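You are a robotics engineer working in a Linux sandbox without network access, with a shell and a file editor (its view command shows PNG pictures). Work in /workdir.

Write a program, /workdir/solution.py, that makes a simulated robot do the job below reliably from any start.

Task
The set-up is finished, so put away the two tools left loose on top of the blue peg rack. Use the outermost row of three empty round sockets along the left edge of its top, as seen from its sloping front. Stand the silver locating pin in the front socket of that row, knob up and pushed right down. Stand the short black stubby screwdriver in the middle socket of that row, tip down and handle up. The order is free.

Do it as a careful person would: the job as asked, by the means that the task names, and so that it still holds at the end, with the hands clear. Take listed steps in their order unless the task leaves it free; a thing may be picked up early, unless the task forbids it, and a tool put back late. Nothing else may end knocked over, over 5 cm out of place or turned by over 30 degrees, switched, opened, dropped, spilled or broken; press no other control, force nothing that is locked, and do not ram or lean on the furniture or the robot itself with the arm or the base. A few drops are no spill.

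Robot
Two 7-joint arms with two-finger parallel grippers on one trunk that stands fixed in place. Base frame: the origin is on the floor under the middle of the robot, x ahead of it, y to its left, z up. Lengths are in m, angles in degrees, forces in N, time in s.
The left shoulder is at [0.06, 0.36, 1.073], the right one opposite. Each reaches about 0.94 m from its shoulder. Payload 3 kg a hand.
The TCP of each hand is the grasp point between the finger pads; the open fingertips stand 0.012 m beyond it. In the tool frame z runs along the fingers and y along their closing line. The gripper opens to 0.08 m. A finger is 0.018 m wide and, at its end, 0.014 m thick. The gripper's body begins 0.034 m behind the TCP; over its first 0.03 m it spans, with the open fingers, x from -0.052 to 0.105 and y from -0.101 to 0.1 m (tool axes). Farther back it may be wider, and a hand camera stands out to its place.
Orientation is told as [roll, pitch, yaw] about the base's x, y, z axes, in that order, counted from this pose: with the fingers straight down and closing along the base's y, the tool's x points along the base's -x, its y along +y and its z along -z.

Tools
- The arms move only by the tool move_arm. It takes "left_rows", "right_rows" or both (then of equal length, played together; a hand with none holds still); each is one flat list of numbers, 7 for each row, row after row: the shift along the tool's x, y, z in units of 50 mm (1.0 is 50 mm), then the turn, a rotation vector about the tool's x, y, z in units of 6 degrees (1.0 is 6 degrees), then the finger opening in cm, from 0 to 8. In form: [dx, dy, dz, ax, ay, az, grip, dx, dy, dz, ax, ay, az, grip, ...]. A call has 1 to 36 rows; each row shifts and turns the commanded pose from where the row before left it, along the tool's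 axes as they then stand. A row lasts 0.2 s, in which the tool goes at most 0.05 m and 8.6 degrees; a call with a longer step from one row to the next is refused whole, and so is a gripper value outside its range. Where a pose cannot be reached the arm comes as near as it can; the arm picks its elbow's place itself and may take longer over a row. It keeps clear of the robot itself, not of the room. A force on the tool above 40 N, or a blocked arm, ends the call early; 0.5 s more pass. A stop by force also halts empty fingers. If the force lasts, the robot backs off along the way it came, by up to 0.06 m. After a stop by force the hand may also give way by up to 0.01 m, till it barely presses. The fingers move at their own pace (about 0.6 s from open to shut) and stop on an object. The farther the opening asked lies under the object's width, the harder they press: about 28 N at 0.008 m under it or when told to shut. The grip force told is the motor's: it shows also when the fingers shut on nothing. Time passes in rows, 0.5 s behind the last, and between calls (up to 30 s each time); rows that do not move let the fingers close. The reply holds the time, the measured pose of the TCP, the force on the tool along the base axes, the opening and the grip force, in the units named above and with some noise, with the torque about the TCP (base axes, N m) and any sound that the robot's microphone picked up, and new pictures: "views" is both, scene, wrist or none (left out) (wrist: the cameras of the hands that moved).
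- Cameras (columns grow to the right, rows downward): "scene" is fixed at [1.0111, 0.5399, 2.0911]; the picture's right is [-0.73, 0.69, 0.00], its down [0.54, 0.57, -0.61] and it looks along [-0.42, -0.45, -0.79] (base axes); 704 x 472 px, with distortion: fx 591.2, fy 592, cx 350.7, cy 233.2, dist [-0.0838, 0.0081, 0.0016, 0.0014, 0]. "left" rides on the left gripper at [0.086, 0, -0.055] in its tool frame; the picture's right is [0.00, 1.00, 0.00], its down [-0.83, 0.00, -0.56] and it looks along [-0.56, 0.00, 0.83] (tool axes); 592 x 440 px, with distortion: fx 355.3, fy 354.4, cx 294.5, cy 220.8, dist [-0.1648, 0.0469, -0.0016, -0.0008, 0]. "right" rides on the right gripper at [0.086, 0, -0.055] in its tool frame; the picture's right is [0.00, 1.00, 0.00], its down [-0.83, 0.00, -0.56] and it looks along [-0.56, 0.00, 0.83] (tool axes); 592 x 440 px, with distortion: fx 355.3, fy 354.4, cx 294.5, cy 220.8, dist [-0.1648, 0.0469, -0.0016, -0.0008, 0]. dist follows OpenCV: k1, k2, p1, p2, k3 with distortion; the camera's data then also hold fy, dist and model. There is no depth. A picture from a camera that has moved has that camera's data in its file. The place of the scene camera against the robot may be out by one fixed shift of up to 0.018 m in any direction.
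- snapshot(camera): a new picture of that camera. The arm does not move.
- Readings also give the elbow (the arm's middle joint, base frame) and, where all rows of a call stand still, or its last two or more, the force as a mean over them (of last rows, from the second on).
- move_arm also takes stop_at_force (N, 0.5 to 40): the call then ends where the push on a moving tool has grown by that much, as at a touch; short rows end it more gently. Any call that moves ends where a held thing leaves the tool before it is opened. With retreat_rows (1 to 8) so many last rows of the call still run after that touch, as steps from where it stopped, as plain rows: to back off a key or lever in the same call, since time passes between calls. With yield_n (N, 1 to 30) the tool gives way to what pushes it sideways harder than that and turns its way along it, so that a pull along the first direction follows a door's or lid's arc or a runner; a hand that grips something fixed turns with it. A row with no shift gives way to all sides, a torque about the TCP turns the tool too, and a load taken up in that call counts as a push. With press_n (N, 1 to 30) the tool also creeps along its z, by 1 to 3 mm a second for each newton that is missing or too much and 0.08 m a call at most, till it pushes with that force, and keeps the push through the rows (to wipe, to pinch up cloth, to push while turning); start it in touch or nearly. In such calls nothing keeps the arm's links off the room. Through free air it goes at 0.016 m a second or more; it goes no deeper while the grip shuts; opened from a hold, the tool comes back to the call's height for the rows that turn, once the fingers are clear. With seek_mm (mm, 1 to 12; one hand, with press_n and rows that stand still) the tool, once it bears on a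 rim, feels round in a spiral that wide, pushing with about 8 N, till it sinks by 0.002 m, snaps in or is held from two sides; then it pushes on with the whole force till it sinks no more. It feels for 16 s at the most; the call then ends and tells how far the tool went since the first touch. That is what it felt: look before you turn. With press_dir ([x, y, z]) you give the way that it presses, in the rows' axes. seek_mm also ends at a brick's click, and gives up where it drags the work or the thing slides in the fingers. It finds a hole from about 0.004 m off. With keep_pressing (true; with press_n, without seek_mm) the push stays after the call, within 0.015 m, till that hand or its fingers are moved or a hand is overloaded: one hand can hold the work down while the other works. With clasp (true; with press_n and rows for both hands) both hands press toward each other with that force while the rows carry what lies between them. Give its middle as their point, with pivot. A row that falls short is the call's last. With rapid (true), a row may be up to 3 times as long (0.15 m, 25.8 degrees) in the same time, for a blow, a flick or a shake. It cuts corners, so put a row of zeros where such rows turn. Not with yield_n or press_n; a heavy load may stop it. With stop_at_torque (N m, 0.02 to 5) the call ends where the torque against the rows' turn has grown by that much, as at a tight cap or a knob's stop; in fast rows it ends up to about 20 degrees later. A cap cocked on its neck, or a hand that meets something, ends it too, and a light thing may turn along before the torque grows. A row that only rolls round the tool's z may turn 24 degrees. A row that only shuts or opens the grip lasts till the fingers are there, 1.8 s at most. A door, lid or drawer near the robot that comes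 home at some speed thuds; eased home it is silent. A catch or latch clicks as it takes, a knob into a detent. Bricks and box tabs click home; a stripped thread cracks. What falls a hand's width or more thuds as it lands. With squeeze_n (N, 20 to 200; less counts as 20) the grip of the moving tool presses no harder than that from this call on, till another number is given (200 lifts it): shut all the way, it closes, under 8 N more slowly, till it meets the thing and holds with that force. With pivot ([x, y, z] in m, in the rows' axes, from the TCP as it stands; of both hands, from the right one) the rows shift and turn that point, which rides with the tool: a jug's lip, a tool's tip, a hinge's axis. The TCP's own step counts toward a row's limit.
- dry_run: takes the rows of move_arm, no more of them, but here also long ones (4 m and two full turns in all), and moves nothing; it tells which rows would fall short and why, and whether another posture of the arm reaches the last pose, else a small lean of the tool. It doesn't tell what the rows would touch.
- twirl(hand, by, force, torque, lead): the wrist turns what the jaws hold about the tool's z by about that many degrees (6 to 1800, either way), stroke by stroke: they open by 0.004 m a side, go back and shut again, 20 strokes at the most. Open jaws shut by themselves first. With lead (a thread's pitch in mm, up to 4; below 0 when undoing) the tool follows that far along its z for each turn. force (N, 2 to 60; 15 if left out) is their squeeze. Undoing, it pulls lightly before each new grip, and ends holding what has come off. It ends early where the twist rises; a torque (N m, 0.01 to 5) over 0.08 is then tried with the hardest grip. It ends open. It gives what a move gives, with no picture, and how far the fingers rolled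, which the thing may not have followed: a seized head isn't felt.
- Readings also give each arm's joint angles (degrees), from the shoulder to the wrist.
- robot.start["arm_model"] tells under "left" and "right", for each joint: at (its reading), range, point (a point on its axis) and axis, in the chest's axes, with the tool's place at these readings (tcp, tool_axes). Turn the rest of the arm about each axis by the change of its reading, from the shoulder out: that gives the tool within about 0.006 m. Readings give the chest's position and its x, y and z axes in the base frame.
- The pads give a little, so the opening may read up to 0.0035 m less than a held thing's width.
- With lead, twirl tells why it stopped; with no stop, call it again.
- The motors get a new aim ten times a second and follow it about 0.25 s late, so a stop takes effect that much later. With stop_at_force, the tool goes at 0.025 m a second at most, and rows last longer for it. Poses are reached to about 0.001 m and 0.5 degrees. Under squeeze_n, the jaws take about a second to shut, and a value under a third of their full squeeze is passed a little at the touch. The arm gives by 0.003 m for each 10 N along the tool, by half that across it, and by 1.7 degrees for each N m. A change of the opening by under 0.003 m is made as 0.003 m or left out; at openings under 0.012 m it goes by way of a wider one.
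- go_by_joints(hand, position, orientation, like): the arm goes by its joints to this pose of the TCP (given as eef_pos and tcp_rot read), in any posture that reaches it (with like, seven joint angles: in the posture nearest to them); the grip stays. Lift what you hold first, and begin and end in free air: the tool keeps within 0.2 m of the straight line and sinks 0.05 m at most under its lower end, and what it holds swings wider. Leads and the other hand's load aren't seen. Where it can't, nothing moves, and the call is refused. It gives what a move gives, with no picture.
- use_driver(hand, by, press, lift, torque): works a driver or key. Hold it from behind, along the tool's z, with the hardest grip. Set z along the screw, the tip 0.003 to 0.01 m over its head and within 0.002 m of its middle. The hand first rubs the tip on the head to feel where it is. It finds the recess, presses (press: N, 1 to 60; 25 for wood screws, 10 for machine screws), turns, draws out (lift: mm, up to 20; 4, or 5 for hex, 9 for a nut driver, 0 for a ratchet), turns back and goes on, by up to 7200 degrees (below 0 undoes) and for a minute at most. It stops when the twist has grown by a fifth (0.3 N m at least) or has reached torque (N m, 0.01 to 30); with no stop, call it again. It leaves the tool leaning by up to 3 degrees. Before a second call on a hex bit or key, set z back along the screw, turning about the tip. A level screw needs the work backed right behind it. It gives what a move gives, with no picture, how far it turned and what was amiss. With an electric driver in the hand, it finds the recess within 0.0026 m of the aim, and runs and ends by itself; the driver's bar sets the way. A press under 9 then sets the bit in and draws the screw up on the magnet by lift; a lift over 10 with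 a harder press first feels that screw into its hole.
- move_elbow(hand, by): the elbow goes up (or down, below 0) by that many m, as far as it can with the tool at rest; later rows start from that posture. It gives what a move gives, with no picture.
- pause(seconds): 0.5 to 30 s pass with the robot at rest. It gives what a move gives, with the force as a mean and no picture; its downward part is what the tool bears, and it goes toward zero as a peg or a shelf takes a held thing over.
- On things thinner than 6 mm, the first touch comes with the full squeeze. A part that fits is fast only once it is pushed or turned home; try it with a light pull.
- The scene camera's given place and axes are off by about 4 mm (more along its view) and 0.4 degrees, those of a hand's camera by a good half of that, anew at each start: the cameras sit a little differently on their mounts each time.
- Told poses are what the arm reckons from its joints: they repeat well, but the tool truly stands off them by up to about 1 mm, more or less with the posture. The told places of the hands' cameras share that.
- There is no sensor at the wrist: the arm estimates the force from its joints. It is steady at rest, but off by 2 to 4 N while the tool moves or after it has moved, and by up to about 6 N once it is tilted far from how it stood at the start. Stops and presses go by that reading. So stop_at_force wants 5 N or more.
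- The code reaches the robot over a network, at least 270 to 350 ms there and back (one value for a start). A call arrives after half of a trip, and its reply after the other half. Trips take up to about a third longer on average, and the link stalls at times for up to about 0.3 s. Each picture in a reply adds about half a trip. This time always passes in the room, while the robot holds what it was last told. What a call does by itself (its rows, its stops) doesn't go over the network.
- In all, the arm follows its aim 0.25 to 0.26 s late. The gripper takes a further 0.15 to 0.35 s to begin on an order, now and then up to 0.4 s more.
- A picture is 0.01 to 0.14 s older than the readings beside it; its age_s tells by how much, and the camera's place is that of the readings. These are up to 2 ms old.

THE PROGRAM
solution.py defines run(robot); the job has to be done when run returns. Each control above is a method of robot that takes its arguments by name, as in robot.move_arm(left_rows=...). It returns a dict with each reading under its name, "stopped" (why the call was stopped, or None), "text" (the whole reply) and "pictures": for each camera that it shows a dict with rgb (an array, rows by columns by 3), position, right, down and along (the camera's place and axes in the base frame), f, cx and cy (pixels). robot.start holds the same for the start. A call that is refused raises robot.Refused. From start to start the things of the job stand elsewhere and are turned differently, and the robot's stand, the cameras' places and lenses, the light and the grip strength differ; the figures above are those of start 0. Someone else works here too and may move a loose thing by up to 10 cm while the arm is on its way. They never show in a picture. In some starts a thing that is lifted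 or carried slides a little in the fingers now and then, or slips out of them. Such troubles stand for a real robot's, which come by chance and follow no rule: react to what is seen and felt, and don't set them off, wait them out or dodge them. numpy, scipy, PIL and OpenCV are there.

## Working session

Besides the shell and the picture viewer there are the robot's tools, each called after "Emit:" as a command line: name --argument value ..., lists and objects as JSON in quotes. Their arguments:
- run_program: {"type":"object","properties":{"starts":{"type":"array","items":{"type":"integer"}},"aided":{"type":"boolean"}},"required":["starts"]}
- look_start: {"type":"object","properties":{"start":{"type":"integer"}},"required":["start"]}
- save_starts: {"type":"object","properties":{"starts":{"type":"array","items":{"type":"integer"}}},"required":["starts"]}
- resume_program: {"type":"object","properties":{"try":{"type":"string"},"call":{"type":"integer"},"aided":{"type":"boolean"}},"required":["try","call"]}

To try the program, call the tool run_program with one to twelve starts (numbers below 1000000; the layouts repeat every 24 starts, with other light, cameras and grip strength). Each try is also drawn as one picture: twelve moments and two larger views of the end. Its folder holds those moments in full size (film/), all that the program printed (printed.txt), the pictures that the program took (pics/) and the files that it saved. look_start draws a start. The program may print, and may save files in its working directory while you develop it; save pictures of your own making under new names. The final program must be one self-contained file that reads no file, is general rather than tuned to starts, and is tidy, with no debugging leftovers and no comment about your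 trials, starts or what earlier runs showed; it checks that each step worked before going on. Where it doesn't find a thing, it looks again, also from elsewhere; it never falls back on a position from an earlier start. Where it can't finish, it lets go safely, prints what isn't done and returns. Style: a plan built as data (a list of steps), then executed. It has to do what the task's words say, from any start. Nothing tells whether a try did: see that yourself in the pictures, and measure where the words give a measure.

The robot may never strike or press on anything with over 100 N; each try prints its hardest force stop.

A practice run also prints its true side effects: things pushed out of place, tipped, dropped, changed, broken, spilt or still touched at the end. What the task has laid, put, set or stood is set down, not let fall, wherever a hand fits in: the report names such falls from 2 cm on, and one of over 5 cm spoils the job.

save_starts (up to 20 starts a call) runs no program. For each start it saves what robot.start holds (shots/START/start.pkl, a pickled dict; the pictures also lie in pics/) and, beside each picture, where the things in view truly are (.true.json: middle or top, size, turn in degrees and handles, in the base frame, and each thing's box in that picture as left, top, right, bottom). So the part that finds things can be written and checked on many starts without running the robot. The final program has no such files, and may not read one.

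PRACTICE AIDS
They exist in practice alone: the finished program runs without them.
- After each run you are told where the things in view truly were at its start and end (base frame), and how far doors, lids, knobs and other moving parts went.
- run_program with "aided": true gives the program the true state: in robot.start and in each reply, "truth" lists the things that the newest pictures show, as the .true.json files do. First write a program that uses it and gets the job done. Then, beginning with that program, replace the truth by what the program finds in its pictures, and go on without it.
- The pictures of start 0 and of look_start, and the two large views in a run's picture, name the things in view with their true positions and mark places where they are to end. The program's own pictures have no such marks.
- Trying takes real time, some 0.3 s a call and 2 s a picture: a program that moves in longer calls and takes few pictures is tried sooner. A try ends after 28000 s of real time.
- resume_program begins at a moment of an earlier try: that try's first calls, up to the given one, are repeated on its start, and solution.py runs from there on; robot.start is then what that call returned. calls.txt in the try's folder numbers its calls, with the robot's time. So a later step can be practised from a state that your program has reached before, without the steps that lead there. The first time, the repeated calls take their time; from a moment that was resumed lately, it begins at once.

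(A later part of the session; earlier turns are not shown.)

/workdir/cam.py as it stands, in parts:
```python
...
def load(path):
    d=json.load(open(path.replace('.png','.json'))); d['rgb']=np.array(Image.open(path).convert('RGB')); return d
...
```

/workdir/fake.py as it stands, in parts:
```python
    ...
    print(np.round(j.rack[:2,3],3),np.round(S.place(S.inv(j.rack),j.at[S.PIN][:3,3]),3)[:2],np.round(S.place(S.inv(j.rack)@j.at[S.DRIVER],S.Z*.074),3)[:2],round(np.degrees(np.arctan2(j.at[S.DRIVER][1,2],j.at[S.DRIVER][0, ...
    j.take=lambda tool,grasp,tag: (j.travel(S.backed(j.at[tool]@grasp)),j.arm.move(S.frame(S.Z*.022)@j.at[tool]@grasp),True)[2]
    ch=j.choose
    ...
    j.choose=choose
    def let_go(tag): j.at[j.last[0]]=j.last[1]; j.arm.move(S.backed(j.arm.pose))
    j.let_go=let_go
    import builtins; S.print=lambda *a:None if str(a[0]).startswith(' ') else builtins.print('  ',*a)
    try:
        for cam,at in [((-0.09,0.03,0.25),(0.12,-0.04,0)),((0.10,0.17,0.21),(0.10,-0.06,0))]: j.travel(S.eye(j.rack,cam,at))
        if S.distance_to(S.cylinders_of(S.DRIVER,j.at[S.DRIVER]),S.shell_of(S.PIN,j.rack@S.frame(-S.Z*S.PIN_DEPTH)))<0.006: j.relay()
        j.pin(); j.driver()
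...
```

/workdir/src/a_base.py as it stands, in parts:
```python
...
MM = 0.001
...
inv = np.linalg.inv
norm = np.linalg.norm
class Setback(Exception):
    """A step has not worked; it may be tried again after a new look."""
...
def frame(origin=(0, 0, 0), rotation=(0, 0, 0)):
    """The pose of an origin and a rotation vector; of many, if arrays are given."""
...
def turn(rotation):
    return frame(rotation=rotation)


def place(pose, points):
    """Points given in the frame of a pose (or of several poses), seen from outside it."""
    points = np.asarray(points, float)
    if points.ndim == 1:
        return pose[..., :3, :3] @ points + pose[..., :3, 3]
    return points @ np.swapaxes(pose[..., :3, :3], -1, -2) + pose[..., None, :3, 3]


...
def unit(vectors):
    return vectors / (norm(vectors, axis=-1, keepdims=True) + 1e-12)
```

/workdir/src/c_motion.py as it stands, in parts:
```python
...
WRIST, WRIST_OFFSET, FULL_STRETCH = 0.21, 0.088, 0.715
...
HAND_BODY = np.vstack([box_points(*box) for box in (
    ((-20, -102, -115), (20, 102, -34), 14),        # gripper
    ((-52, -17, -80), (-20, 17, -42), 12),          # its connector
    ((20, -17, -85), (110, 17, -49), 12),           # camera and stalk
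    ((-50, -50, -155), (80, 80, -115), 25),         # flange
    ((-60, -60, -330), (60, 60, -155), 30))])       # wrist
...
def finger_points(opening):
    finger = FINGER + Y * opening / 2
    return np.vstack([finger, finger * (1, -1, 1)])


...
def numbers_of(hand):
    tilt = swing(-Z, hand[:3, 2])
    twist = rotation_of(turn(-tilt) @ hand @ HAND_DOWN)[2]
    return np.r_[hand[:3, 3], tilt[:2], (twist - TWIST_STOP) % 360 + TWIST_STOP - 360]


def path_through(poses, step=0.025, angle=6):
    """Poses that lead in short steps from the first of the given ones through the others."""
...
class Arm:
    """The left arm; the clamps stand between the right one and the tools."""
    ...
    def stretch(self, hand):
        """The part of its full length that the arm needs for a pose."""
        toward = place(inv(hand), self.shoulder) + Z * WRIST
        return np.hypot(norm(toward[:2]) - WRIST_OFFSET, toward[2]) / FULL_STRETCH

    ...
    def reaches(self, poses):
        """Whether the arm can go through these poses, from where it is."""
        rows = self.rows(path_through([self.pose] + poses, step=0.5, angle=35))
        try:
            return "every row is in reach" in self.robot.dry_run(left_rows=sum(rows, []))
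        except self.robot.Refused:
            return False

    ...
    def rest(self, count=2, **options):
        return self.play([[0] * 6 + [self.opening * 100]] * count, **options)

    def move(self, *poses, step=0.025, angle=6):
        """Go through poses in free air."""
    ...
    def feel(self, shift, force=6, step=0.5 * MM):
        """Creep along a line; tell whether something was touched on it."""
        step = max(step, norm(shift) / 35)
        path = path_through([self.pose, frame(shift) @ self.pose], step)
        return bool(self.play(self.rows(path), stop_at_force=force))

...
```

```bash
cd /workdir && cat study.py; cat xlib.py; cat cam.py; ls runs; ls runs/022*; python3 - <<'E'
import json
for t in json.load(open('shots/0/pics/000_scene.true.json'))['things']: print(t)
E
```

```text
import sys; sys.argv=sys.argv[:1]
from fake import *
from solution import *
for n in [11,14,19,22,0,23,6,10,16]:
    r=Fake(n); j=Job(r); pose=j.at[DRIVER]
    if n not in (19,10,16): j.at[PIN]=j.rack@frame(-Z*PIN_DEPTH)
    sp=j.space(DRIVER); res=[]; own=cylinders_of(DRIVER,pose)
    for (s,jaws),spin,a,skew in product(((74,0.056),(74,.048),(22,0.026),(12,.026)),(0,8,-8,15,-15,22,-22),(42,52,62,72,82,92,102,112,122,130),(0,15,-15,30,-30)):
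      for side in (1,-1):
        g=turn(Z*(spin+(side<0)*180))@frame(Z*s*MM,Y*(180-side*a))
        hand=pose@g
        if hand[2,2]>-0.6: continue
        hand=frame(hand[:3,3],Z*skew)@frame(-hand[:3,3])@hand
        low=sp.above(place(hand,finger_points(jaws)))
        up=max(0.002,(0.003-low)/-hand[2,2])
        hand=hand@frame(-Z*up)
        if up>0.010+0.007*abs(1/np.tan(np.radians(a))): continue
        st=max(j.arm.stretch(backed(hand,b)) for b in (0,.05))
        if st>0.995: continue
        if distance_to(own,place(hand,np.vstack([HAND_BODY,finger_points(jaws)])))<0.003: continue
        room=min(sp.room(backed(hand,b),jaws) for b in (0,.025,.05))
        if room>0.004: res.append((abs(spin)/8+abs(skew)/8+max(0,st-.93)*40+max(0,15-room*1e3)*.3+(jaws<.05),s,jaws,spin,side*a,skew,round(st,3),round(room*1e3),round(up*1e3),round(numbers_of(hand)[5])))
    res.sort(); F=lambda L:[tuple(float(round(v,3)) for v in x) for x in L[:1]]
    H=[x for x in res if x[1]>50]; Sh=[x for x in res if x[1]<50]
    print(n,len(H),len(Sh),F(H),F(Sh),F([x for x in res if x[5]==0]))
import numpy as np, pickle
from scipy.spatial.transform import Rotation as Rot
R0=np.diag([-1.,1,-1])
def rot_of(rpy): return Rot.from_euler('xyz',rpy,degrees=True).as_matrix()@R0
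def frame(z,y):
    z=np.array(z,float);z/=np.linalg.norm(z);y=np.array(y,float);y-=z*(y@z);y/=np.linalg.norm(y);return np.c_[np.cross(y,z),y,z]
class A:
    def __init__(s,robot): s.robot=robot; s.r=robot.start; s.grip=8
    def pose(s): return np.array(s.r['left_eef_pos']),rot_of(s.r['left_tcp_rot'])
    def show(s,tag=''):
        r=s.r; print(tag,r['time_s'],r['left_eef_pos'],r['left_tcp_rot'],r['stopped'],r['left_joint angles'],'F',r['left_ft_force'],'T',r['left_wrist_torque'],'w',r['left_gripper_width'],r['left_gripper_force'])
        x=[l[:250] for l in r['text'].split('\n') if not l.startswith(('left_','right_','chest','time_s','truth','left joints allow'))]
        if x: print('    ',x)
    def truth(s):
        for t in s.r.get('truth',[]):
            if 'pin' in t['name'] or 'stubby' in t['name']: print('     ',{k:v for k,v in t.items() if k!='box'})
    def go(s,p,R=None,grip=None,views=None,step=0.03,**kw):
        if grip is not None: s.grip=grip
        p0,Ra=s.pose(); R=Ra if R is None else R
        rv=Rot.from_matrix(Ra.T@R).as_rotvec(); d=np.array(p)-p0
        n=int(max(1,np.ceil(np.linalg.norm(d)/step),np.ceil(np.degrees(np.linalg.norm(rv))/7)))
        rows=[]
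        for i in range(n):
            Ri=Ra@Rot.from_rotvec(rv*i/n).as_matrix()
            rows+=list(Ri.T@d/n/0.05)+list(np.degrees(rv)/n/6)+[s.grip]
        rows+=[0,0,0,0,0,0,s.grip]*2
        s.r=s.robot.move_arm(left_rows=[float(x) for x in rows],views=views or 'none',**kw)
        s.show(str(np.round(p,4)))
        if views: s.truth()
        return s.r
    def still(s,n=1,grip=None,views=None,**kw):
        if grip is not None: s.grip=grip
        s.r=s.robot.move_arm(left_rows=[0,0,0,0,0,0,s.grip]*n,views=views or 'none',**kw); s.show('still')
        if views: s.truth()
        return s.r
def find(robot,name): return [t for t in robot.start['truth'] if name in t['name']][0]
def sd_state(r):
    t=[t for t in r['truth'] if 'stubby' in t['name']]
    if not t: return None
    t=t[0]; c=np.array(t['centre']); el=np.radians(t['tilt']); ya=np.radians(t['yaw'])
    d=c-np.array(t['handles'][0]); d/=np.linalg.norm(d)
    return c,d,t
def brief(r,f):
    s=sd_state(r)
    if s is None: print('   not seen'); return
    c,d,t=s; print('   SD centre',np.round((c-f)*1000),'handle',np.round((np.array(t['handles'][0])-f)*1000),'tilt',t['tilt'],'yaw',t['yaw'],t['foot_top_z'])
def sd_axis(r):
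    c,d,t=sd_state(r); ya=np.radians(t['yaw']); el=np.radians(t['tilt'] if t['tilt']<=90 else 180-t['tilt'])
    h=np.array([np.cos(ya),np.sin(ya),0]); d=np.cos(el)*h+[0,0,-np.sin(el)]
    return c,d,t
import json, numpy as np, cv2
from PIL import Image
def load(path):
    d=json.load(open(path.replace('.png','.json'))); d['rgb']=np.array(Image.open(path).convert('RGB')); return d
def KD(p): return np.array([[p['f'],0,p['cx']],[0,p['fy'],p['cy']],[0,0,1.]]),np.array(p['dist'],float)
def RM(p):
    M=np.array([p['right'],p['down'],p['along']],float); u,_,v=np.linalg.svd(M); return u@v
def proj(p,X):
    X=np.asarray(X,float); c=(X-np.array(p['position']))@RM(p).T
    x=c[...,0]/c[...,2]; y=c[...,1]/c[...,2]; k1,k2,p1,p2,k3=p['dist']; r=x*x+y*y
    g=1+k1*r+k2*r*r+k3*r**3
    return np.stack([p['f']*(x*g+2*p1*x*y+p2*(r+2*x*x))+p['cx'],p['fy']*(y*g+p1*(r+2*y*y)+2*p2*x*y)+p['cy']],-1)
def ray(p,uv):
    K,D=KD(p); n=cv2.undistortPointsIter(np.array(uv,float).reshape(-1,1,2),K,D,None,None,(3,30,1e-9)).reshape(-1,2)
    return np.c_[n,np.ones(len(n))]@RM(p)
def tri(pairs):
    A=np.zeros((3,3));b=np.zeros(3)
    for p,uv in pairs:
        d=ray(p,uv)[0]; d/=np.linalg.norm(d); P=np.eye(3)-np.outer(d,d); A+=P;b+=P@np.array(p['position'])
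    return np.linalg.solve(A,b)
def plane(p,o,u,v,nu,nv,res):
    a,b=np.meshgrid(np.arange(nu)*res,np.arange(nv)*res)
    X=np.array(o)+a[...,None]*np.array(u)+b[...,None]*np.array(v)
    m=proj(p,X).astype(np.float32)
    return cv2.remap(p['rgb'],m[...,0],m[...,1],cv2.INTER_CUBIC)
def grid(im,step):
    im=im.copy()
    for i in range(0,im.shape[0],step): im[i,::3]=(0,255,0)
    for i in range(0,im.shape[1],step): im[::3,i]=(0,255,0)
    return im
003_start4
004_start4
005_start4
006_start4
007_start4
008_start4
009_start4
010_start4
011_start4
012_start4
013_start4
014_start4
015_start4
016_start4
017_start4
018_start4
019_start4
020_start4
021_start4
022_start4
023_start4
calls.txt
film
film.png
pics
printed.txt
solution.py
{'name': 'aluminium locating pin', 'centre': [0.764, 0.046, 1.084], 'size': [0.033, 0.033, 0.068], 'yaw': -17.0, 'tilt': 0, 'foot_top_z': [1.05, 1.118], 'box': [247, 322, 268, 353]}
{'name': 'front end socket', 'top': [0.601, 0.15, 1.024], 'size': [0.029, 0.029], 'yaw': -90.0}
{'name': 'stubby screwdriver', 'centre': [0.74, 0.105, 1.066], 'size': [0.095, 0.036, 0.033], 'yaw': 0.0, 'tilt': 0, 'foot_top_z': [1.05, 1.083], 'handles': [[0.714, 0.105, 1.066]], 'box': [269, 334, 312, 374]}
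{'name': 'centre end socket', 'top': [0.701, 0.15, 1.024], 'size': [0.029, 0.029], 'yaw': -90.0}
{'name': 'black tube clamp screw', 'centre': [0.459, -0.066, 1.33], 'handles': [[0.456, -0.064, 1.373]], 'moves': 'turns', 'axis': [0.06, -0.05, -1.0], 'pivot': [0.471, -0.075, 1.144], 'now': 0.0, 'shut_open': [-540.0, 4680.0], 'box': [326, 96, 347, 182]}
{'name': 'black tube clamp screw', 'centre': [0.474, -0.145, 1.334], 'handles': [[0.472, -0.144, 1.378]], 'moves': 'turns', 'axis': [0.03, -0.02, -1.0], 'pivot': [0.48, -0.149, 1.149], 'now': 0.0, 'shut_open': [-360.0, 4860.0], 'box': [290, 78, 310, 164]}
{'name': 'black tube clamp screw', 'centre': [0.467, -0.255, 1.331], 'handles': [[0.466, -0.255, 1.375]], 'moves': 'turns', 'axis': [0.04, 0.01, -1.0], 'pivot': [0.474, -0.254, 1.145], 'now': 0.0, 'shut_open': [-630.0, 4590.0], 'box': [255, 52, 276, 138]}
{'name': 'black tube clamp head', 'centre': [0.467, -0.073, 1.194], 'moves': 'turns', 'axis': [0.98, 0.17, 0.05], 'pivot': [0.467, -0.073, 1.194], 'now': -0.0, 'shut_open': [-166.0, 174.0], 'box': [319, 173, 341, 197]}
{'name': 'black tube clamp head', 'centre': [0.478, -0.148, 1.197], 'moves': 'turns', 'axis': [1.0, -0.01, 0.03], 'pivot': [0.478, -0.148, 1.197], 'now': -0.0, 'shut_open': [-169.0, 171.0], 'box': [291, 156, 312, 180]}
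{'name': 'black tube clamp pad', 'centre': [0.47, -0.075, 1.154], 'moves': 'slides', 'axis': [0.06, -0.05, -1.0], 'now': 0.0, 'shut_open': [-0.007, 0.053], 'box': [320, 195, 339, 208]}
{'name': 'black tube clamp pad', 'centre': [0.48, -0.149, 1.158], 'moves': 'slides', 'axis': [0.03, -0.02, -1.0], 'now': 0.0, 'shut_open': [-0.005, 0.054], 'box': [293, 177, 312, 190]}
{'name': 'black tube clamp head', 'centre': [0.472, -0.254, 1.196], 'moves': 'turns', 'axis': [1.0, 0.03, 0.04], 'pivot': [0.472, -0.254, 1.196], 'now': 0.0, 'shut_open': [-170.0, 170.0], 'box': [262, 129, 282, 153]}
{'name': 'black tube clamp screw', 'centre': [0.468, -0.341, 1.329], 'handles': [[0.466, -0.34, 1.373]], 'moves': 'turns', 'axis': [0.03, -0.04, -1.0], 'pivot': [0.474, -0.349, 1.143], 'now': 0.0, 'shut_open': [-810.0, 4410.0], 'box': [228, 36, 250, 132]}
{'name': 'black tube clamp arm', 'centre': [0.594, -0.051, 1.201], 'handles': [[0.678, -0.037, 1.206]], 'moves': 'slides', 'axis': [-0.98, -0.17, -0.05], 'now': 0.0, 'shut_open': [-0.083, 0.087], 'box': [246, 184, 330, 262]}
{'name': 'black tube clamp arm', 'centre': [0.607, -0.15, 1.201], 'handles': [[0.692, -0.151, 1.204]], 'moves': 'slides', 'axis': [-1.0, 0.01, -0.03], 'now': 0.0, 'shut_open': [-0.073, 0.097], 'box': [204, 165, 300, 231]}
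{'name': 'black tube clamp pad', 'centre': [0.474, -0.254, 1.155], 'moves': 'slides', 'axis': [0.04, 0.01, -1.0], 'now': 0.0, 'shut_open': [-0.008, 0.052], 'box': [264, 150, 283, 164]}
```

View /workdir/start0/pics/000_scene.png

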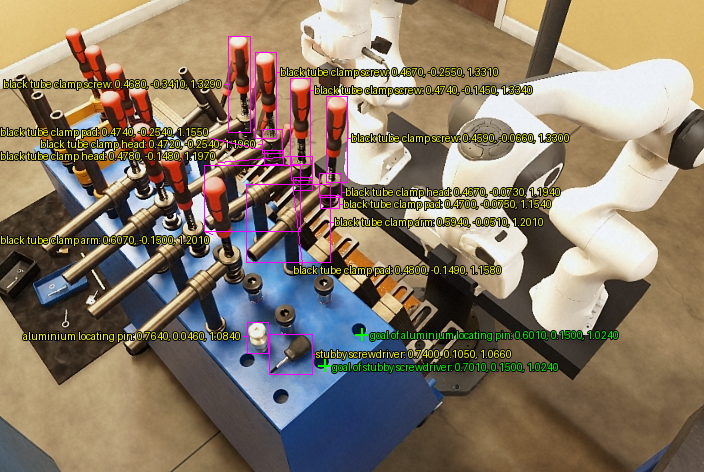

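View /workdir/start0/pics/000_left.png

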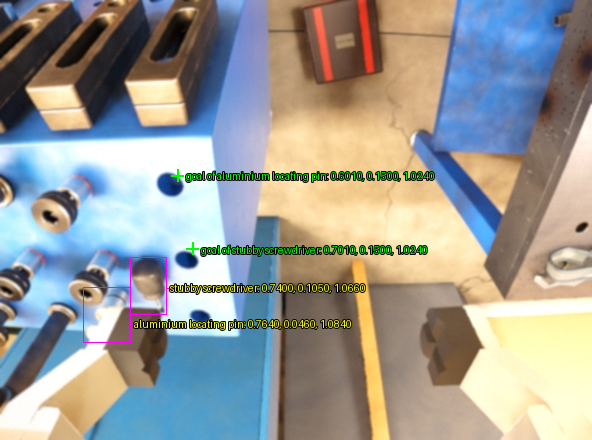

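```bash
cd /workdir && cat > src/b_cell.py <<'E'


# ------------------------------------------------------ the rack and the tools

class Tool:
    """Sizes in millimetres. hull: cylinders (from, to, radius); holds: (where, width)."""

    def __init__(self, name, hull, holds):
        self.name = name
        self.hull = np.array(hull) * MM
        self.holds = np.array(holds) * MM


PIN = Tool("pin", [(0, 22.5, 13.5), (22.5, 68, 16.5)], [(39, 33), (60, 33)])
DRIVER = Tool("screwdriver", [(0, 42, 3), (42, 57, 13.5), (57, 95, 17.5)],
              [(74, 35), (22, 5.5), (12, 5.5)])

TOP = np.array([[-0.05, -0.17], [0.25, 0.05]])
SOCKETS = np.array([[0, 0, 0], [0.1, 0, 0], [0.2, 0, 0], [0.2, -0.1, 0]])
FRONT, MIDDLE = SOCKETS[:2]
SOCKET_DEPTH, PIN_DEPTH = 26 * MM, 22.5 * MM
BOLTS = [(0, -100), (100, -100), (100, -200)]
FIXTURES = MM * np.array(           # cylinders: one end, the other end, radius
    [(x, y, 0, x, y, 38, 14) for x, y in BOLTS]
    + [(x, y, 37, x, y, 60, 19) for x, y in BOLTS]
    + [(0, -200, 0, 0, -200, 175, 20), (200, -200, 0, 200, -200, 175, 20),
       (-150, -223, 150, 100, -188, 150, 20), (115, -188, 150, 365, -190, 150, 20),
       (-140, -216, 90, -140, -216, 365, 24), (131, -195, 90, 131, -195, 365, 24),
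       (-170, -300, 180, 370, -300, 180, 45), (-140, -300, 90, -140, -300, 365, 30),
       (130, -300, 90, 130, -300, 365, 30)])
E
cat > src/d_space.py <<'E'


# -------------------------------------------------------------- free space

APPROACH = 0.05
NO_LOAD = np.zeros((0, 3))


def backed(hand, by=APPROACH):
    return hand @ frame(-Z * by)


def cylinders_of(tool, pose):
    """A tool as cylinders (one end, the other end, radius)."""
    return np.array([np.r_[place(pose, Z * low), place(pose, Z * high), radius]
                     for low, high, radius in tool.hull])


def shell_of(tool, pose):
    """A tool as points on its surface."""
    around = np.exp(2j * np.pi * np.arange(8) / 8)
    return place(pose, [(radius * w.real, radius * w.imag, along)
                        for low, high, radius in tool.hull for w in around
                        for along in np.linspace(low, high, int((high - low) / 0.012) + 2)])


def distance_to(cylinders, points):
    start, end, radius = cylinders[:, :3], cylinders[:, 3:6], cylinders[:, 6]
    middle, axis = (start + end) / 2, unit(end - start)
    along = points @ axis.T - (middle * axis).sum(1)
    square = (points ** 2).sum(1)[:, None] - 2 * points @ middle.T + (middle ** 2).sum(1)
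    across = np.sqrt(np.maximum(square - along ** 2, 0)) - radius
    along = np.abs(along) - norm(end - start, axis=1) / 2
    return np.hypot(np.maximum(along, 0), np.maximum(across, 0)).min()


class Space:
    """The room that the arm's length, the rack, its fixtures and some tools leave."""

    def __init__(self, arm, rack, tools):
        self.arm = arm
        self.rack = rack
        self.into_rack = inv(rack)
        self.cylinders = np.vstack([FIXTURES] + [cylinders_of(tool, self.into_rack @ pose)
                                                 for tool, pose in tools.items()])

    def beside(self, points):
        """Distance of points from all that stands or lies on the rack."""
        return distance_to(self.cylinders, place(self.into_rack, points))

    def above(self, points):
        """Distance of points from the rack's body."""
        local = place(self.into_rack, points)
        return np.maximum(local[:, 2], local[:, 1] - TOP[1, 1]).min()

    def room(self, hand, opening, load=NO_LOAD):
        """Room around the hand; finger tips and load, which work at the top, get a discount."""
        body = place(hand, HAND_BODY)
        tips = place(hand, np.vstack([finger_points(opening), load]))
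        return min(self.beside(np.vstack([body, tips])), self.above(body),
                   self.above(tips) + 6 * MM)

    def effort(self, hand, opening):
        """How awkward it is to come to a pose along the fingers; infinite if it can't be."""
        way = [backed(hand, by) for by in (0, APPROACH / 2, APPROACH)]
        stretch, twist = self.arm.stretch(np.array(way)).max(), numbers_of(hand)[5]
        if stretch > 0.998:
            return np.inf
        room = min(self.room(pose, opening) for pose in way)
        if room < 4 * MM:
            return np.inf
        return (max(0, stretch - 0.93) * 40 + max(0, 9 - room / MM) * 0.6
                + max(0, abs(twist + 55) - 130) * 0.05)

    def routes(self, start, goal, opening, load=NO_LOAD):
        """Free ways between two poses, the straightest first; a load stays above the rack."""
        margin = min(10 * MM, *(0.9 * self.room(pose, opening, load) for pose in (start, goal)))
        chance = np.random.default_rng(0)
        for spread in np.linspace(0, 1, 300):
            shifts = chance.uniform((-0.15, -0.03, 0), (0.08, 0.2, 0.15), (2, 3)) * spread
            vias = frame(shifts @ self.rack[:3, :3].T) @ np.array([start, goal])
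            if len(load) and not all(map(self.catches, place(vias, load.mean(0)))):
                continue
            path = path_through([start, *vias, goal], 0.01, 6)
            if self.arm.stretch(np.array(path)).max() < 1 and all(
                    self.room(hand, opening, load) > margin for hand in path):
                yield [*vias, goal]

    def catches(self, point):
        """Whether a thing that slips at this point lands softly on the top."""
        x, y, z = place(self.into_rack, point)
        return TOP[0, 0] < x < TOP[1, 0] and y < TOP[1, 1] - 0.01 and z < 0.1


# ------------------------------------------------------------------- grips

Grip = namedtuple("Grip", "cost grasp opening")     # grasp: the hand in the tool's frame
Style = namedtuple("Style", "slants holds skews")   # slant: of the fingers against the tool


def grips_on(tool, pose, style, space, count):
    """The easiest grips of a style on a tool as it lies or stands."""
    options = np.array(list(product(style.holds, style.slants, np.arange(0, 360, 7.5),
                                    style.skews, (21, 13))))
    hold, slant, spin, skew, play = options.T[..., None]
    along, width = tool.holds[hold[:, 0].astype(int)].T[..., None]
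    hands = pose @ turn(Z * spin) @ frame(Z * along, X * skew) @ turn(Y * (180 - slant))
    steep, lopsided = -hands[:, 2, 2], abs(hands[:, 2, 1])
    plain = (abs(abs(slant) - style.slants[0]) / 25 + (hold != style.holds[0]) + abs(skew) / 5
             + (21 - play) / 8)[:, 0] + 7 * lopsided
    hard = np.maximum(space.arm.stretch(hands) - 0.93, 0) * 40
    own, grips = cylinders_of(tool, pose), []
    for i in np.argsort(plain + hard):
        if steep[i] < 0.6 or lopsided[i] > 0.4 or hard[i] > 3:
            continue
        opening = width[i, 0] + play[i, 0] * MM
        short = max(0, (3.5 * MM - space.above(place(hands[i], finger_points(opening)))) / steep[i])
        hand = backed(hands[i], short)
        if short < 12 * MM and distance_to(own, place(hand, HAND_BODY)) > 3 * MM:
            cost = plain[i] + space.effort(hand, opening)
            if cost < np.inf:
                grips.append(Grip(cost, inv(pose) @ hand, opening))
        if len(grips) == count:
            break
    return sorted(grips, key=lambda grip: grip.cost)
E
python3 - <<'E'
s=open('/workdir/src/c_motion.py').read()
s=s.replace('''        toward = place(inv(hand), self.shoulder) + Z * WRIST
        return np.hypot(norm(toward[:2]) - WRIST_OFFSET, toward[2]) / FULL_STRETCH''','''        x, y, z = (place(inv(hand), self.shoulder) + Z * WRIST).T
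        return np.hypot(np.hypot(x, y) - WRIST_OFFSET, z) / FULL_STRETCH''')
s=s.replace("arm needs for a pose.","arm needs for a pose (or for each).")
open('/workdir/src/c_motion.py','w').write(s)
E
cat > src/dev_collect.py <<'E'

import pickle
UPRIGHT=Style((0,12,-12,24,-24,36,-36),(0,1),(0,))
UPRIGHTING=Style((48,42,55,62),(0,),(0,))
ANY=Style((82,-82,67,-67,97,-97,52,-52,112,-112,125,-125),(0,1,2),(0,20,-20))
PLAIN=Style((82,-82),(0,),(0,))
class Job:
    def __init__(self, robot):
        self.robot=robot; self.arm=Arm(robot); self.log=[]; self.at={}
        f=[t for t in robot.start['truth'] if t['name']=='front end socket']
        m=[t for t in robot.start['truth'] if t['name']=='centre end socket']
        o=np.array(f[0]['top']) if f else np.array(m[0]['top'])-[0.1,0,0]
        self.rack=frame([o[0],o[1],1.05]); self.keep('start',robot.start)
    def keep(self,tag,r):
        self.log.append((tag,{k:v for k,v in r.items() if k!='text'}))
        for t in r.get('truth',[]):
            if 'centre' not in t: continue
            c=np.array(t['centre'])
            if 'locating pin' in t['name']:
                self.at[PIN]=frame(c-Z*0.034); self.tilt=t['tilt']
            if 'stubby' in t['name']:
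                d=unit(c-t['handles'][0]); ya=np.radians(t['yaw']); h=np.array([np.cos(ya),np.sin(ya),0]); h*=np.sign(h@d)
                self.at[DRIVER]=frame(c+0.0475*h-0.0095*Z, Z*np.degrees(np.arctan2(-h[1],-h[0])))@turn(Y*82.6); self.sd=t
    def look(self,tag,views='wrist'):
        self.arm.rest(2,views=views); self.keep(tag,self.arm.reply)
    def space(self,*without): return Space(self.arm,self.rack,{t:p for t,p in self.at.items() if t not in without})
    def choose(self,tool,style,goals):
        pose=self.at[tool]; space=self.space(tool); options=[]
        for grip in grips_on(tool,pose,style,space,30):
            best=sorted(((grip.cost+extra+space.effort(goal@grip.grasp,grip.opening),grip,goal) for extra,goal in goals(grip.grasp)),key=lambda o:o[0])
            options+=[o for o in best[:2] if o[0]<np.inf]
        for cost,grip,goal in sorted(options,key=lambda o:o[0])[:25]:
            hand=pose@grip.grasp; put=goal@grip.grasp
            come=next(self.space().routes(self.arm.pose,backed(hand),grip.opening),None)
            if not come: print('  no come'); continue
            lifted=frame(Z*0.015)@hand; over=frame(Z*(max(0,1.05-goal[2,3])+0.012))@put
            go=next(space.routes(lifted,over,0.036,shell_of(tool,inv(grip.grasp))),None)
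            if not go: print('  no go'); continue
            if self.arm.reaches(come+[hand]+go+[put]):
                print(tool.name,'cost',round(cost,2),'pick',np.round(numbers_of(hand))[3:],round(self.arm.stretch(hand),3),'put',np.round(numbers_of(put))[3:],round(self.arm.stretch(put),3),'along',round(grip.grasp[2,3]*1000),'jaws',round(grip.opening*1000),'at',np.round(place(inv(self.rack)@goal,Z*0.074)[:2]*1000),round(np.degrees(np.arctan2(goal[1,2],goal[0,2]))))
                return grip,goal
            print('  no reach',np.round(numbers_of(hand))[3:],np.round(numbers_of(put))[3:])
        print(tool.name,'no way of',len(options))
    def travel(self,goal,held=None,grasp=None):
        load=shell_of(held,inv(grasp)) if held else NO_LOAD
        for route in self.space(held).routes(self.arm.pose,goal,self.arm.opening or 0.036,load):
            if self.arm.reaches(route):
                self.arm.move(*route); return
        raise Setback('no route')
    def take(self,tool,grip,tag):
        self.arm.opening=grip.opening; grasp=grip.grasp
        self.travel(backed(self.at[tool]@grasp)); old=self.at[tool]; self.look(tag+'_pre','both')
        if norm(old-self.at[tool])>0.005:
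            print('MOVED',np.round((self.at[tool]-old)[:3,3],3)); self.look(tag+'_pre2','both'); return False
        self.arm.move(self.at[tool]@grasp,step=0.012); self.look(tag+'_at')
        self.arm.grip(0); print(' width',self.arm.width,self.arm.reply['left_gripper_force'])
        self.arm.move(frame(Z*0.015)@self.arm.pose,step=0.008); self.look(tag+'_held')
        return True
    def let_go(self,tag,opening):
        self.arm.grip(opening); self.look(tag+'_open'); self.arm.move(backed(self.arm.pose),step=0.015); self.look(tag+'_away','both')
    def relay(self):
        pose=self.at[DRIVER]; space=self.space(DRIVER); spots=[]
        hold=place(pose,Z*0.074); now=np.degrees(np.arctan2(pose[1,2],pose[0,2]))
        seated=cylinders_of(PIN,self.rack@frame(-Z*PIN_DEPTH))
        for x,y,yaw in product((0.05,0.1,0.15,0.19),(0.005,-0.04),range(0,360,20)):
            spot=place(self.rack,(x,y,0)); spot[2]=hold[2]
            goal=frame(spot,Z*(yaw-now))@frame(-hold)@pose
            axis=place(inv(self.rack)@goal,Z*np.linspace(0,0.095,12)[:,None])
            holes=norm(axis[:,None,:2]-SOCKETS[:,:2],axis=2); shell=shell_of(DRIVER,goal)
            if holes[5:].min()<0.022 or min(space.beside(shell),distance_to(seated,shell))<0.012: continue
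            for extra,slant in ((0,48),(10,82),(10,-82)):
                hand=backed(goal@frame(Z*0.074,Y*(180-slant)) if slant>0 else goal@turn(Z*180)@frame(Z*0.074,Y*(180-slant)),0.004)
                if hand[2,2]>0: hand=backed(goal@turn(Z*180)@frame(Z*0.074,Y*(180-slant)) if slant>0 else goal@frame(Z*0.074,Y*(180-slant)),0.004)
                cost=extra+space.effort(hand,0.056)+(extra>0)*abs((yaw-150+180)%360-180)/30
                if cost<np.inf: spots.append((cost,goal)); break
        def goals(grasp):
            ok=[s for s in spots if self.arm.stretch(s[1]@grasp)<0.99]
            return sorted(ok,key=lambda s:s[0])[:15]
        way=self.choose(DRIVER,ANY,goals)
        if not way: raise Setback('no relay')
        grip,goal=way; grasp=grip.grasp
        if not self.take(DRIVER,grip,'relay'): return
        self.travel(frame(Z*0.012)@goal@grasp,DRIVER,grasp); self.look('relay_over')
        print(' touch',self.arm.feel(-Z*0.016),np.round((self.arm.pose-goal@grasp)[:3,3]*1000,1)); self.let_go('relay',grip.opening)
    def pin(self):
        for _ in range(3):
            way=self.choose(PIN,UPRIGHT,lambda g:[(0,self.rack@frame(FRONT-Z*PIN_DEPTH,Z*s)) for s in range(0,360,30)])
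            if not way: raise Setback('no pin way')
            grip,goal=way; grasp=grip.grasp
            if self.take(PIN,grip,'pin'): break
        self.travel(frame(Z*(PIN_DEPTH+0.012))@goal@grasp,PIN,grasp); self.look('pin_over')
        e=(self.at[PIN]-goal)[:3,3]*[1,1,0]; print(' off',np.round(e*1000,1),self.tilt)
        self.arm.move(frame(-e-Z*0.008)@self.arm.pose,step=0.005); self.look('pin_near')
        self.arm.feel(-Z*0.016); z0=(self.at[PIN]-goal)[2,3]; self.look('pin_touch'); z1=(self.at[PIN]-goal)[2,3]
        down=(-self.arm.pose[2,:3]).tolist()
        if z1>0.019: self.arm.rest(5,press_n=15,seek_mm=4,press_dir=down)
        self.arm.rest(15,press_n=30,press_dir=down); self.arm.feel(Z*0.004,force=40)
        self.let_go('pin',grip.opening); print(' pin',round(z1*1000,1),np.round((self.at[PIN]-goal)[:3,3]*1000,1),self.tilt)
    def stand_goal(self,grasp):
        lean=np.array([np.cos(np.radians(210)),np.sin(np.radians(210)),0])
        tip=MIDDLE+lean*(0.0128-SOCKET_DEPTH*np.tan(np.radians(3.5)))-Z*SOCKET_DEPTH
        spin=120-np.degrees(np.arctan2(-grasp[1,2],-grasp[0,2]))
        return [(0,self.rack@frame(tip,np.cross(Z,lean)*3.5)@turn(Z*spin))]
    def driver(self):
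        for _ in range(5):
            way=self.choose(DRIVER,UPRIGHTING,self.stand_goal)
            if not way: self.relay(); continue
            grip,goal=way; grasp=grip.grasp
            if self.take(DRIVER,grip,'sd'): break
        else: raise Setback('too many')
        centre=(place(self.rack,MIDDLE)-goal[:3,3])*[1,1,0]
        self.travel(frame(centre+Z*(SOCKET_DEPTH+0.010))@goal@grasp,DRIVER,grasp); self.look('sd_over','both')
        self.arm.move(frame(centre+Z*0.003)@goal@grasp,step=0.008); self.look('sd_in')
        self.arm.move(frame(Z*0.002)@goal@grasp,step=0.003); self.arm.move(frame(Z*0.002)@goal@grasp); self.arm.feel(-Z*0.007,step=0.00025); self.look('sd_down')
        self.arm.grip(0.039); self.look('sd_39'); self.arm.grip(0.05); self.arm.rest(10); self.look('sd_50'); self.let_go('sd',0.056)
        print(' sd',np.round((np.array(self.sd['centre'])-place(self.rack,MIDDLE))*1000),self.sd['tilt'],self.sd['yaw'])
    def blocked(self):
        return distance_to(cylinders_of(DRIVER,self.at[DRIVER]),shell_of(PIN,self.rack@frame(-Z*PIN_DEPTH)))<0.012
def eye(rack,cam,at):
    """hand pose whose camera stands at cam and looks at the point at"""
    along=unit(np.subtract(at,cam)); right=unit(np.cross(along,Z)); down=np.cross(along,right)
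    c=np.eye(4); c[:3,:3]=np.c_[right,down,along]; c[:3,3]=cam
    m=np.eye(4); m[:3,:3]=np.c_[[0,1,0],[-.829,0,-.559],[-.559,0,.829]]; m[:3,3]=[.086,0,-.055]
    u,_,v=np.linalg.svd(m[:3,:3]); m[:3,:3]=u@v
    return rack@c@inv(m)
def run(robot):
    j=Job(robot)
    try:
        for i,(cam,at) in enumerate([((-0.09,0.03,0.25),(0.12,-0.04,0)),((0.10,0.17,0.21),(0.10,-0.06,0))]):
            j.travel(eye(j.rack,cam,at)); j.look('survey%d'%i,'both')
        if j.blocked(): j.relay()
        j.pin(); j.driver()
    except Setback as e:
        print('SETBACK',e); j.look('setback','both')
    finally:
        pickle.dump(j.log,open('log.pkl','wb'))
E
python3 - <<'E'
s=open('/workdir/fake.py').read()
s=s.replace("j.take=lambda tool,grasp,tag: (j.travel(S.backed(j.at[tool]@grasp)),j.arm.move(S.frame(S.Z*.022)@j.at[tool]@grasp),True)[2]","j.take=lambda tool,g,tag: (setattr(j.arm,'opening',g.opening),j.travel(S.backed(j.at[tool]@g.grasp)),j.arm.move(S.frame(S.Z*.015)@j.at[tool]@g.grasp),j.arm.grip(0),True)[4]")
s=s.replace("def let_go(tag): j.at","def let_go(tag,o): j.arm.opening=o; j.at")
s=s.replace("if S.distance_to(S.cylinders_of(S.DRIVER,j.at[S.DRIVER]),S.shell_of(S.PIN,j.rack@S.frame(-S.Z*S.PIN_DEPTH)))<0.006: j.relay()","if j.blocked(): j.relay()")
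s=s.replace("None if str(a[0]).startswith(' ') else","None if str(a[0]).startswith(' ') and not str(a[0]).startswith('  no') else")
open('/workdir/fake.py','w').write(s)
E
cat > build_dev.sh <<'E'
cat src/a_base.py src/b_cell.py src/c_motion.py src/d_space.py src/dev_collect.py > solution.py
E
sh build_dev.sh; export OMP_NUM_THREADS=1; (timeout 500 python3 fake.py 0 1 2 3 4 5 > f1.txt 2>&1 &  timeout 500 python3 fake.py 6 7 8 9 10 11 > f2.txt 2>&1; wait); cat f1.txt f2.txt | uniq -c | cut -c5-
```

```text
  1 == 0
  1 [0.601 0.15 ] [ 0.163 -0.104] [ 0.113 -0.045] -180
  1    pin cost 1.96 pick [-19. -15. -52.] 0.903 put [-19. -15. -52.] 0.645 along 60 jaws 54 at [0. 0.] 0
  1    screwdriver no way of 0
  1    screwdriver cost 1.6 pick [   0.  -16. -180.] 0.887 put [   5.  -15. -160.] 0.914 along 25 jaws 27 at [150.   5.] -160
  1    screwdriver cost 0.91 pick [   6.  -35. -157.] 0.768 put [-40. -26. -62.] 0.68 along 80 jaws 56 at [86. -8.] -150
  1    t 2.4
  1 == 1
  1 [0.651 0.1  ] [0.04  0.009] [0.161 0.005] 39
  1    pin cost 0.0 pick [ 0. -0. 15.] 0.885 put [ 0. -0. 45.] 0.83 along 39 jaws 54 at [0. 0.] 0
  1    screwdriver no way of 0
  1    screwdriver cost 5.42 pick [ -12.   -9. -143.] 0.964 put [  2. -15. -82.] 0.942 along 75 jaws 56 at [150.   5.] 100
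  1    screwdriver cost 1.49 pick [-40.  -7. 100.] 0.916 put [-35. -23. -61.] 0.781 along 76 jaws 56 at [86. -8.] -150
  1    t 1.0
  1 == 2
  1 [0.701 0.2  ] [0.024 0.028] [0.177 0.003] 22
  1    pin cost 0.0 pick [  -0.    0. -165.] 0.884 put [  -0.    0. -135.] 0.85 along 39 jaws 54 at [0. 0.] 0
  1    screwdriver no way of 0
  1    screwdriver cost 21.27 pick [ -2. -16.  22.] 0.994 put [-15.   5. -80.] 0.933 along 73 jaws 56 at [ 50. -40.] -80
  1    screwdriver no way of 0
  1    screwdriver cost 4.23 pick [  3. -14. -78.] 0.859 put [ -11.  -10. -138.] 0.98 along 75 jaws 56 at [150.   5.] -140
  1    screwdriver cost 0.91 pick [  18.  -30. -137.] 0.909 put [-40. -26. -62.] 0.807 along 80 jaws 56 at [86. -8.] -150
  1    t 1.8
  1 == 3
  1 [0.701 0.15 ] [0.152 0.032] [0.06  0.041] 103
  1    pin cost 1.88 pick [ -6. -23. -15.] 0.936 put [ 17. -17.  45.] 0.81 along 39 jaws 54 at [0. 0.] 0
  1    screwdriver cost 1.64 pick [-40.  -9. 103.] 0.84 put [-35. -23. -61.] 0.832 along 76 jaws 56 at [86. -8.] -150
  1    t 0.8
  1 == 4
  1 [0.601 0.2  ] [0.045 0.005] [ 0.123 -0.026] -142
  1    pin cost 0.0 pick [  -0.    0. -112.] 0.791 put [  -0.    0. -112.] 0.724 along 39 jaws 54 at [0. 0.] 0
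  1    screwdriver no way of 0
  1    screwdriver cost 0.13 pick [   0.   -0. -142.] 0.885 put [   0.   -1. -160.] 0.91 along 74 jaws 56 at [150.   5.] -160
  1    screwdriver cost 0.91 pick [   6.  -35. -157.] 0.746 put [-40. -26. -62.] 0.671 along 80 jaws 56 at [86. -8.] -150
  1    t 1.5
  1 == 5
  1 [0.701 0.1  ] [ 0.07  -0.002] [ 0.155 -0.017] -77
  1    pin cost 1.63 pick [   3.  -24. -173.] 0.876 put [-22.   9.  67.] 0.892 along 39 jaws 54 at [0. 0.] 0
  2    screwdriver no way of 0
  1 SETBACK no relay
  1    t 0.6
  1 == 6
  1 [0.601 0.2  ] [0.063 0.022] [ 0.226 -0.06 ] 81
  1    pin cost 0.0 pick [ 0. -0.  0.] 0.808 put [ 0. -0. 30.] 0.724 along 39 jaws 54 at [0. 0.] 0
  1    screwdriver cost 3.59 pick [-35.  -0.  78.] 0.983 put [-40. -26. -62.] 0.672 along 80 jaws 56 at [86. -8.] -150
  1    t 0.7
  1 == 7
  1 [0.651 0.1  ] [ 0.031 -0.01 ] [0.163 0.028] 69
  1    pin cost 0.0 pick [  -0.    0. -112.] 0.884 put [  -0.    0. -112.] 0.83 along 39 jaws 54 at [0. 0.] 0
  1    screwdriver cost 7.1 pick [-31.  -2.  63.] 0.967 put [-46. -30. -62.] 0.743 along 81 jaws 48 at [86. -8.] -150
  1    t 0.6
  1 == 8
  1 [0.601 0.15 ] [0.063 0.015] [ 0.143 -0.027] -107
  1    pin cost 0.0 pick [  -0.    0. -120.] 0.827 put [  -0.    0. -120.] 0.745 along 39 jaws 54 at [0. 0.] 0
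  1    screwdriver no way of 0
  1    screwdriver cost 0.91 pick [  -2.   -7. -106.] 0.895 put [  -7.   -3. -159.] 0.904 along 75 jaws 56 at [150.   5.] -160
  1    screwdriver cost 0.91 pick [   6.  -35. -157.] 0.768 put [-40. -26. -62.] 0.68 along 80 jaws 56 at [86. -8.] -150
  1    t 1.5
  1 == 9
  1 [0.651 0.15 ] [ 0.16  -0.099] [0.141 0.03 ] 143
  1    pin cost 2.44 pick [-22. -29. -38.] 0.896 put [-22. -29. -38.] 0.641 along 60 jaws 54 at [0. 0.] 0
  1    screwdriver cost 1.84 pick [ -24.  -32. -217.] 0.793 put [-35. -23. -61.] 0.766 along 76 jaws 56 at [86. -8.] -150
  1    t 0.9
  1 == 10
  1 [0.651 0.15 ] [0.161 0.027] [0.042 0.029] 85
  1    screwdriver cost 3.07 pick [ -2. -15.  83.] 0.768 put [ -3. -14.  78.] 0.807 along 75 jaws 56 at [ 50. -40.] 80
  1    pin cost 1.63 pick [-19. -15. -52.] 0.911 put [-19. -15. -52.] 0.699 along 39 jaws 54 at [0. 0.] 0
  1    screwdriver no way of 0
  1    screwdriver cost 6.19 pick [-14.   2. -79.] 0.869 put [  6. -13.  41.] 0.934 along 76 jaws 56 at [150.   5.] -160
  1    screwdriver cost 0.91 pick [   6.  -35. -157.] 0.832 put [-40. -26. -62.] 0.747 along 80 jaws 56 at [86. -8.] -150
  1    t 3.3
  1 == 11
  1 [0.651 0.15 ] [ 0.024 -0.028] [ 0.202 -0.065] -52
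  1    pin cost 0.0 pick [ -0.   0. -98.] 0.86 put [ -0.   0. -98.] 0.806 along 39 jaws 54 at [0. 0.] 0
  1    screwdriver no way of 0
  1    screwdriver cost 10.21 pick [ -0. -22. -32.] 0.977 put [ -22.   -1. -120.] 0.962 along 73 jaws 56 at [150.   5.] -140
  1    screwdriver cost 0.8 pick [  22.  -27. -140.] 0.894 put [-40. -26. -62.] 0.75 along 76 jaws 56 at [86. -8.] -150
  1    t 1.5
```

```bash
cd /workdir && python3 - <<'E'
s=open('/workdir/src/d_space.py').read()
s=s.replace('''        short = max(0, (3.5 * MM - space.above(place(hands[i], finger_points(opening)))) / steep[i])
        hand = backed(hands[i], short)
        if short < 12 * MM and''','''        short = max(0, 3.5 * MM - space.above(place(hands[i], finger_points(opening))))
        hand = frame(Z * short) @ hands[i]
        if short < 10 * MM and''')
open('/workdir/src/d_space.py','w').write(s)
s=open('/workdir/src/dev_collect.py').read()
s=s.replace("print(tool.name,'no way of',len(options))","print(tool.name,'no way of',len(options),'grips',len(grips))").replace("for grip in grips_on(tool,pose,style,space,30):","grips=grips_on(tool,pose,style,space,30)\n        for grip in grips:")
open('/workdir/src/dev_collect.py','w').write(s)
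E
sh build_dev.sh; export OMP_NUM_THREADS=1; (timeout 500 python3 fake.py 5 12 13 14 15 16 17 > f1.txt 2>&1 &  timeout 500 python3 fake.py 18 19 20 21 22 23 > f2.txt 2>&1; wait); cat f1.txt f2.txt | uniq -c | cut -c5-
```

```text
  1 == 5
  1 [0.701 0.1  ] [ 0.07  -0.002] [ 0.155 -0.017] -77
  1    pin cost 1.63 pick [   3.  -24. -173.] 0.876 put [-22.   9.  67.] 0.892 along 39 jaws 54 at [0. 0.] 0
  1    screwdriver no way of 0 grips 0
  1    screwdriver no way of 0 grips 30
  1 SETBACK no relay
  1    t 0.8
  1 == 12
  1 [0.601 0.2  ] [ 0.106 -0.042] [ 0.223 -0.008] -81
  1    pin cost 0.0 pick [  -0.    0. -142.] 0.883 put [  -0.    0. -142.] 0.724 along 39 jaws 54 at [0. 0.] 0
  1    screwdriver no way of 0 grips 0
  1    screwdriver cost 3.35 pick [  2.  -7. -80.] 0.977 put [  -7.   -3. -159.] 0.89 along 75 jaws 56 at [150.   5.] -160
  1    screwdriver cost 1.15 pick [   9.  -40. -156.] 0.735 put [-35. -23. -61.] 0.686 along 75 jaws 56 at [86. -8.] -150
  1    t 1.6
  1 == 13
  1 [0.651 0.15 ] [0.043 0.028] [0.172 0.01 ] 74
  1    pin cost 0.0 pick [ 0. -0. 75.] 0.86 put [  -0.    0. -135.] 0.806 along 39 jaws 54 at [0. 0.] 0
  1    screwdriver no way of 0 grips 0
  1    screwdriver cost 4.77 pick [  -5.  -14. -108.] 0.944 put [  2. -15. -82.] 0.923 along 75 jaws 48 at [150.   5.] 100
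  1    screwdriver cost 1.49 pick [-40.  -7. 100.] 0.908 put [-35. -23. -61.] 0.765 along 74 jaws 56 at [86. -8.] -150
  1    t 1.2
  1 == 14
  1 [0.601 0.15 ] [0.103 0.031] [ 0.159 -0.107] -93
  1    pin cost 0.0 pick [  -0.    0. -128.] 0.871 put [  -0.    0. -128.] 0.745 along 39 jaws 54 at [0. 0.] 0
  1    screwdriver no way of 0 grips 0
  1    screwdriver cost 4.05 pick [  0.  -7. -92.] 0.933 put [  -5.   -5. -139.] 0.936 along 23 jaws 27 at [150.   5.] -140
  1    screwdriver cost 1.15 pick [  22.  -35. -136.] 0.799 put [-35. -23. -61.] 0.695 along 75 jaws 56 at [86. -8.] -150
  1    t 1.7
  1 == 15
  1 [0.651 0.15 ] [0.068 0.01 ] [ 0.151 -0.029] -103
  1    pin cost 0.0 pick [ 0. -0. 75.] 0.898 put [  -0.    0. -135.] 0.806 along 39 jaws 54 at [0. 0.] 0
  1    screwdriver no way of 0 grips 0
  1    screwdriver cost 3.3 pick [  -3.  -15. -101.] 0.933 put [ -11.  -10. -138.] 0.929 along 75 jaws 48 at [150.   5.] -140
  1    screwdriver cost 1.15 pick [  22.  -35. -136.] 0.861 put [-35. -23. -61.] 0.762 along 75 jaws 56 at [86. -8.] -150
  1    t 1.2
  1 == 16
  1 [0.601 0.2  ] [ 0.227 -0.006] [0.049 0.006] 57
  1    screwdriver cost 0.14 pick [  -1.    0. -123.] 0.784 put [ 0. -1. 20.] 0.91 along 74 jaws 56 at [150.   5.] -160
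  1    pin cost 1.63 pick [-19. -15. -52.] 0.929 put [-19. -15. -52.] 0.62 along 39 jaws 54 at [0. 0.] 0
  1    screwdriver cost 1.15 pick [   9.  -40. -156.] 0.735 put [-35. -23. -61.] 0.686 along 75 jaws 56 at [86. -8.] -150
  1    t 2.9
  1 == 17
  1 [0.651 0.2  ] [0.032 0.009] [ 0.2   -0.035] -66
  1    pin cost 0.0 pick [ 0. -0. 75.] 0.836 put [  -0.    0. -135.] 0.787 along 39 jaws 54 at [0. 0.] 0
  1    screwdriver no way of 0 grips 0
  1    screwdriver no way of 0 grips 30
  1 SETBACK no relay
  1    t 0.9
  1 == 18
  1 [0.701 0.2  ] [ 0.046 -0.042] [ 0.163 -0.028] -74
  1    pin cost 1.16 pick [ 0. -0.  0.] 0.933 put [ 0. -0. 30.] 0.85 along 39 jaws 54 at [0. 0.] 0
  1    screwdriver no way of 0 grips 0
  1    screwdriver no way of 0 grips 29
  1 SETBACK no relay
  1    t 0.8
  1 == 19
  1 [0.651 0.1  ] [0.035 0.028] [ 0.029 -0.035] 172
  1    screwdriver no way of 0 grips 6
  1 SETBACK no relay
  1    t 0.5
  1 == 20
  1 [0.701 0.2  ] [0.054 0.025] [ 0.176 -0.011] -34
  1    pin cost 0.76 pick [  -0.    0. -150.] 0.923 put [  -0.    0. -150.] 0.85 along 39 jaws 54 at [0. 0.] 0
  1    screwdriver no way of 0 grips 0
  1    screwdriver no way of 0 grips 30
  1 SETBACK no relay
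  1    t 0.8
  1 == 21
  1 [0.651 0.05 ] [ 0.075 -0.045] [ 0.181 -0.01 ] -60
  1    pin cost 1.63 pick [-21. -12. -60.] 0.876 put [-21. -12. -60.] 0.751 along 39 jaws 54 at [0. 0.] 0
  1    screwdriver no way of 0 grips 0
  1    screwdriver no way of 0 grips 30
  1 SETBACK no relay
  1    t 0.7
  1 == 22
  1 [0.651 0.15 ] [0.05  0.021] [ 0.165 -0.05 ] 163
  1    pin cost 0.0 pick [   0.    0. -180.] 0.871 put [  -0.    0. -150.] 0.806 along 39 jaws 54 at [0. 0.] 0
  1    screwdriver no way of 0 grips 0
  1    screwdriver cost 6.09 pick [ -2. -29.   5.] 0.896 put [ 16. -24.  42.] 0.896 along 75 jaws 56 at [150.   5.] -160
  1    screwdriver cost 1.15 pick [   9.  -40. -156.] 0.822 put [-35. -23. -61.] 0.761 along 75 jaws 56 at [86. -8.] -150
  1    t 2.5
  1 == 23
  1 [0.701 0.15 ] [0.097 0.034] [ 0.167 -0.03 ] -80
  1    pin cost 1.63 pick [-21. -12. -60.] 0.902 put [-21. -12. -60.] 0.773 along 39 jaws 54 at [0. 0.] 0
  1    screwdriver no way of 0 grips 0
  1    screwdriver no way of 0 grips 29
  1 SETBACK no relay
  1    t 0.7
```

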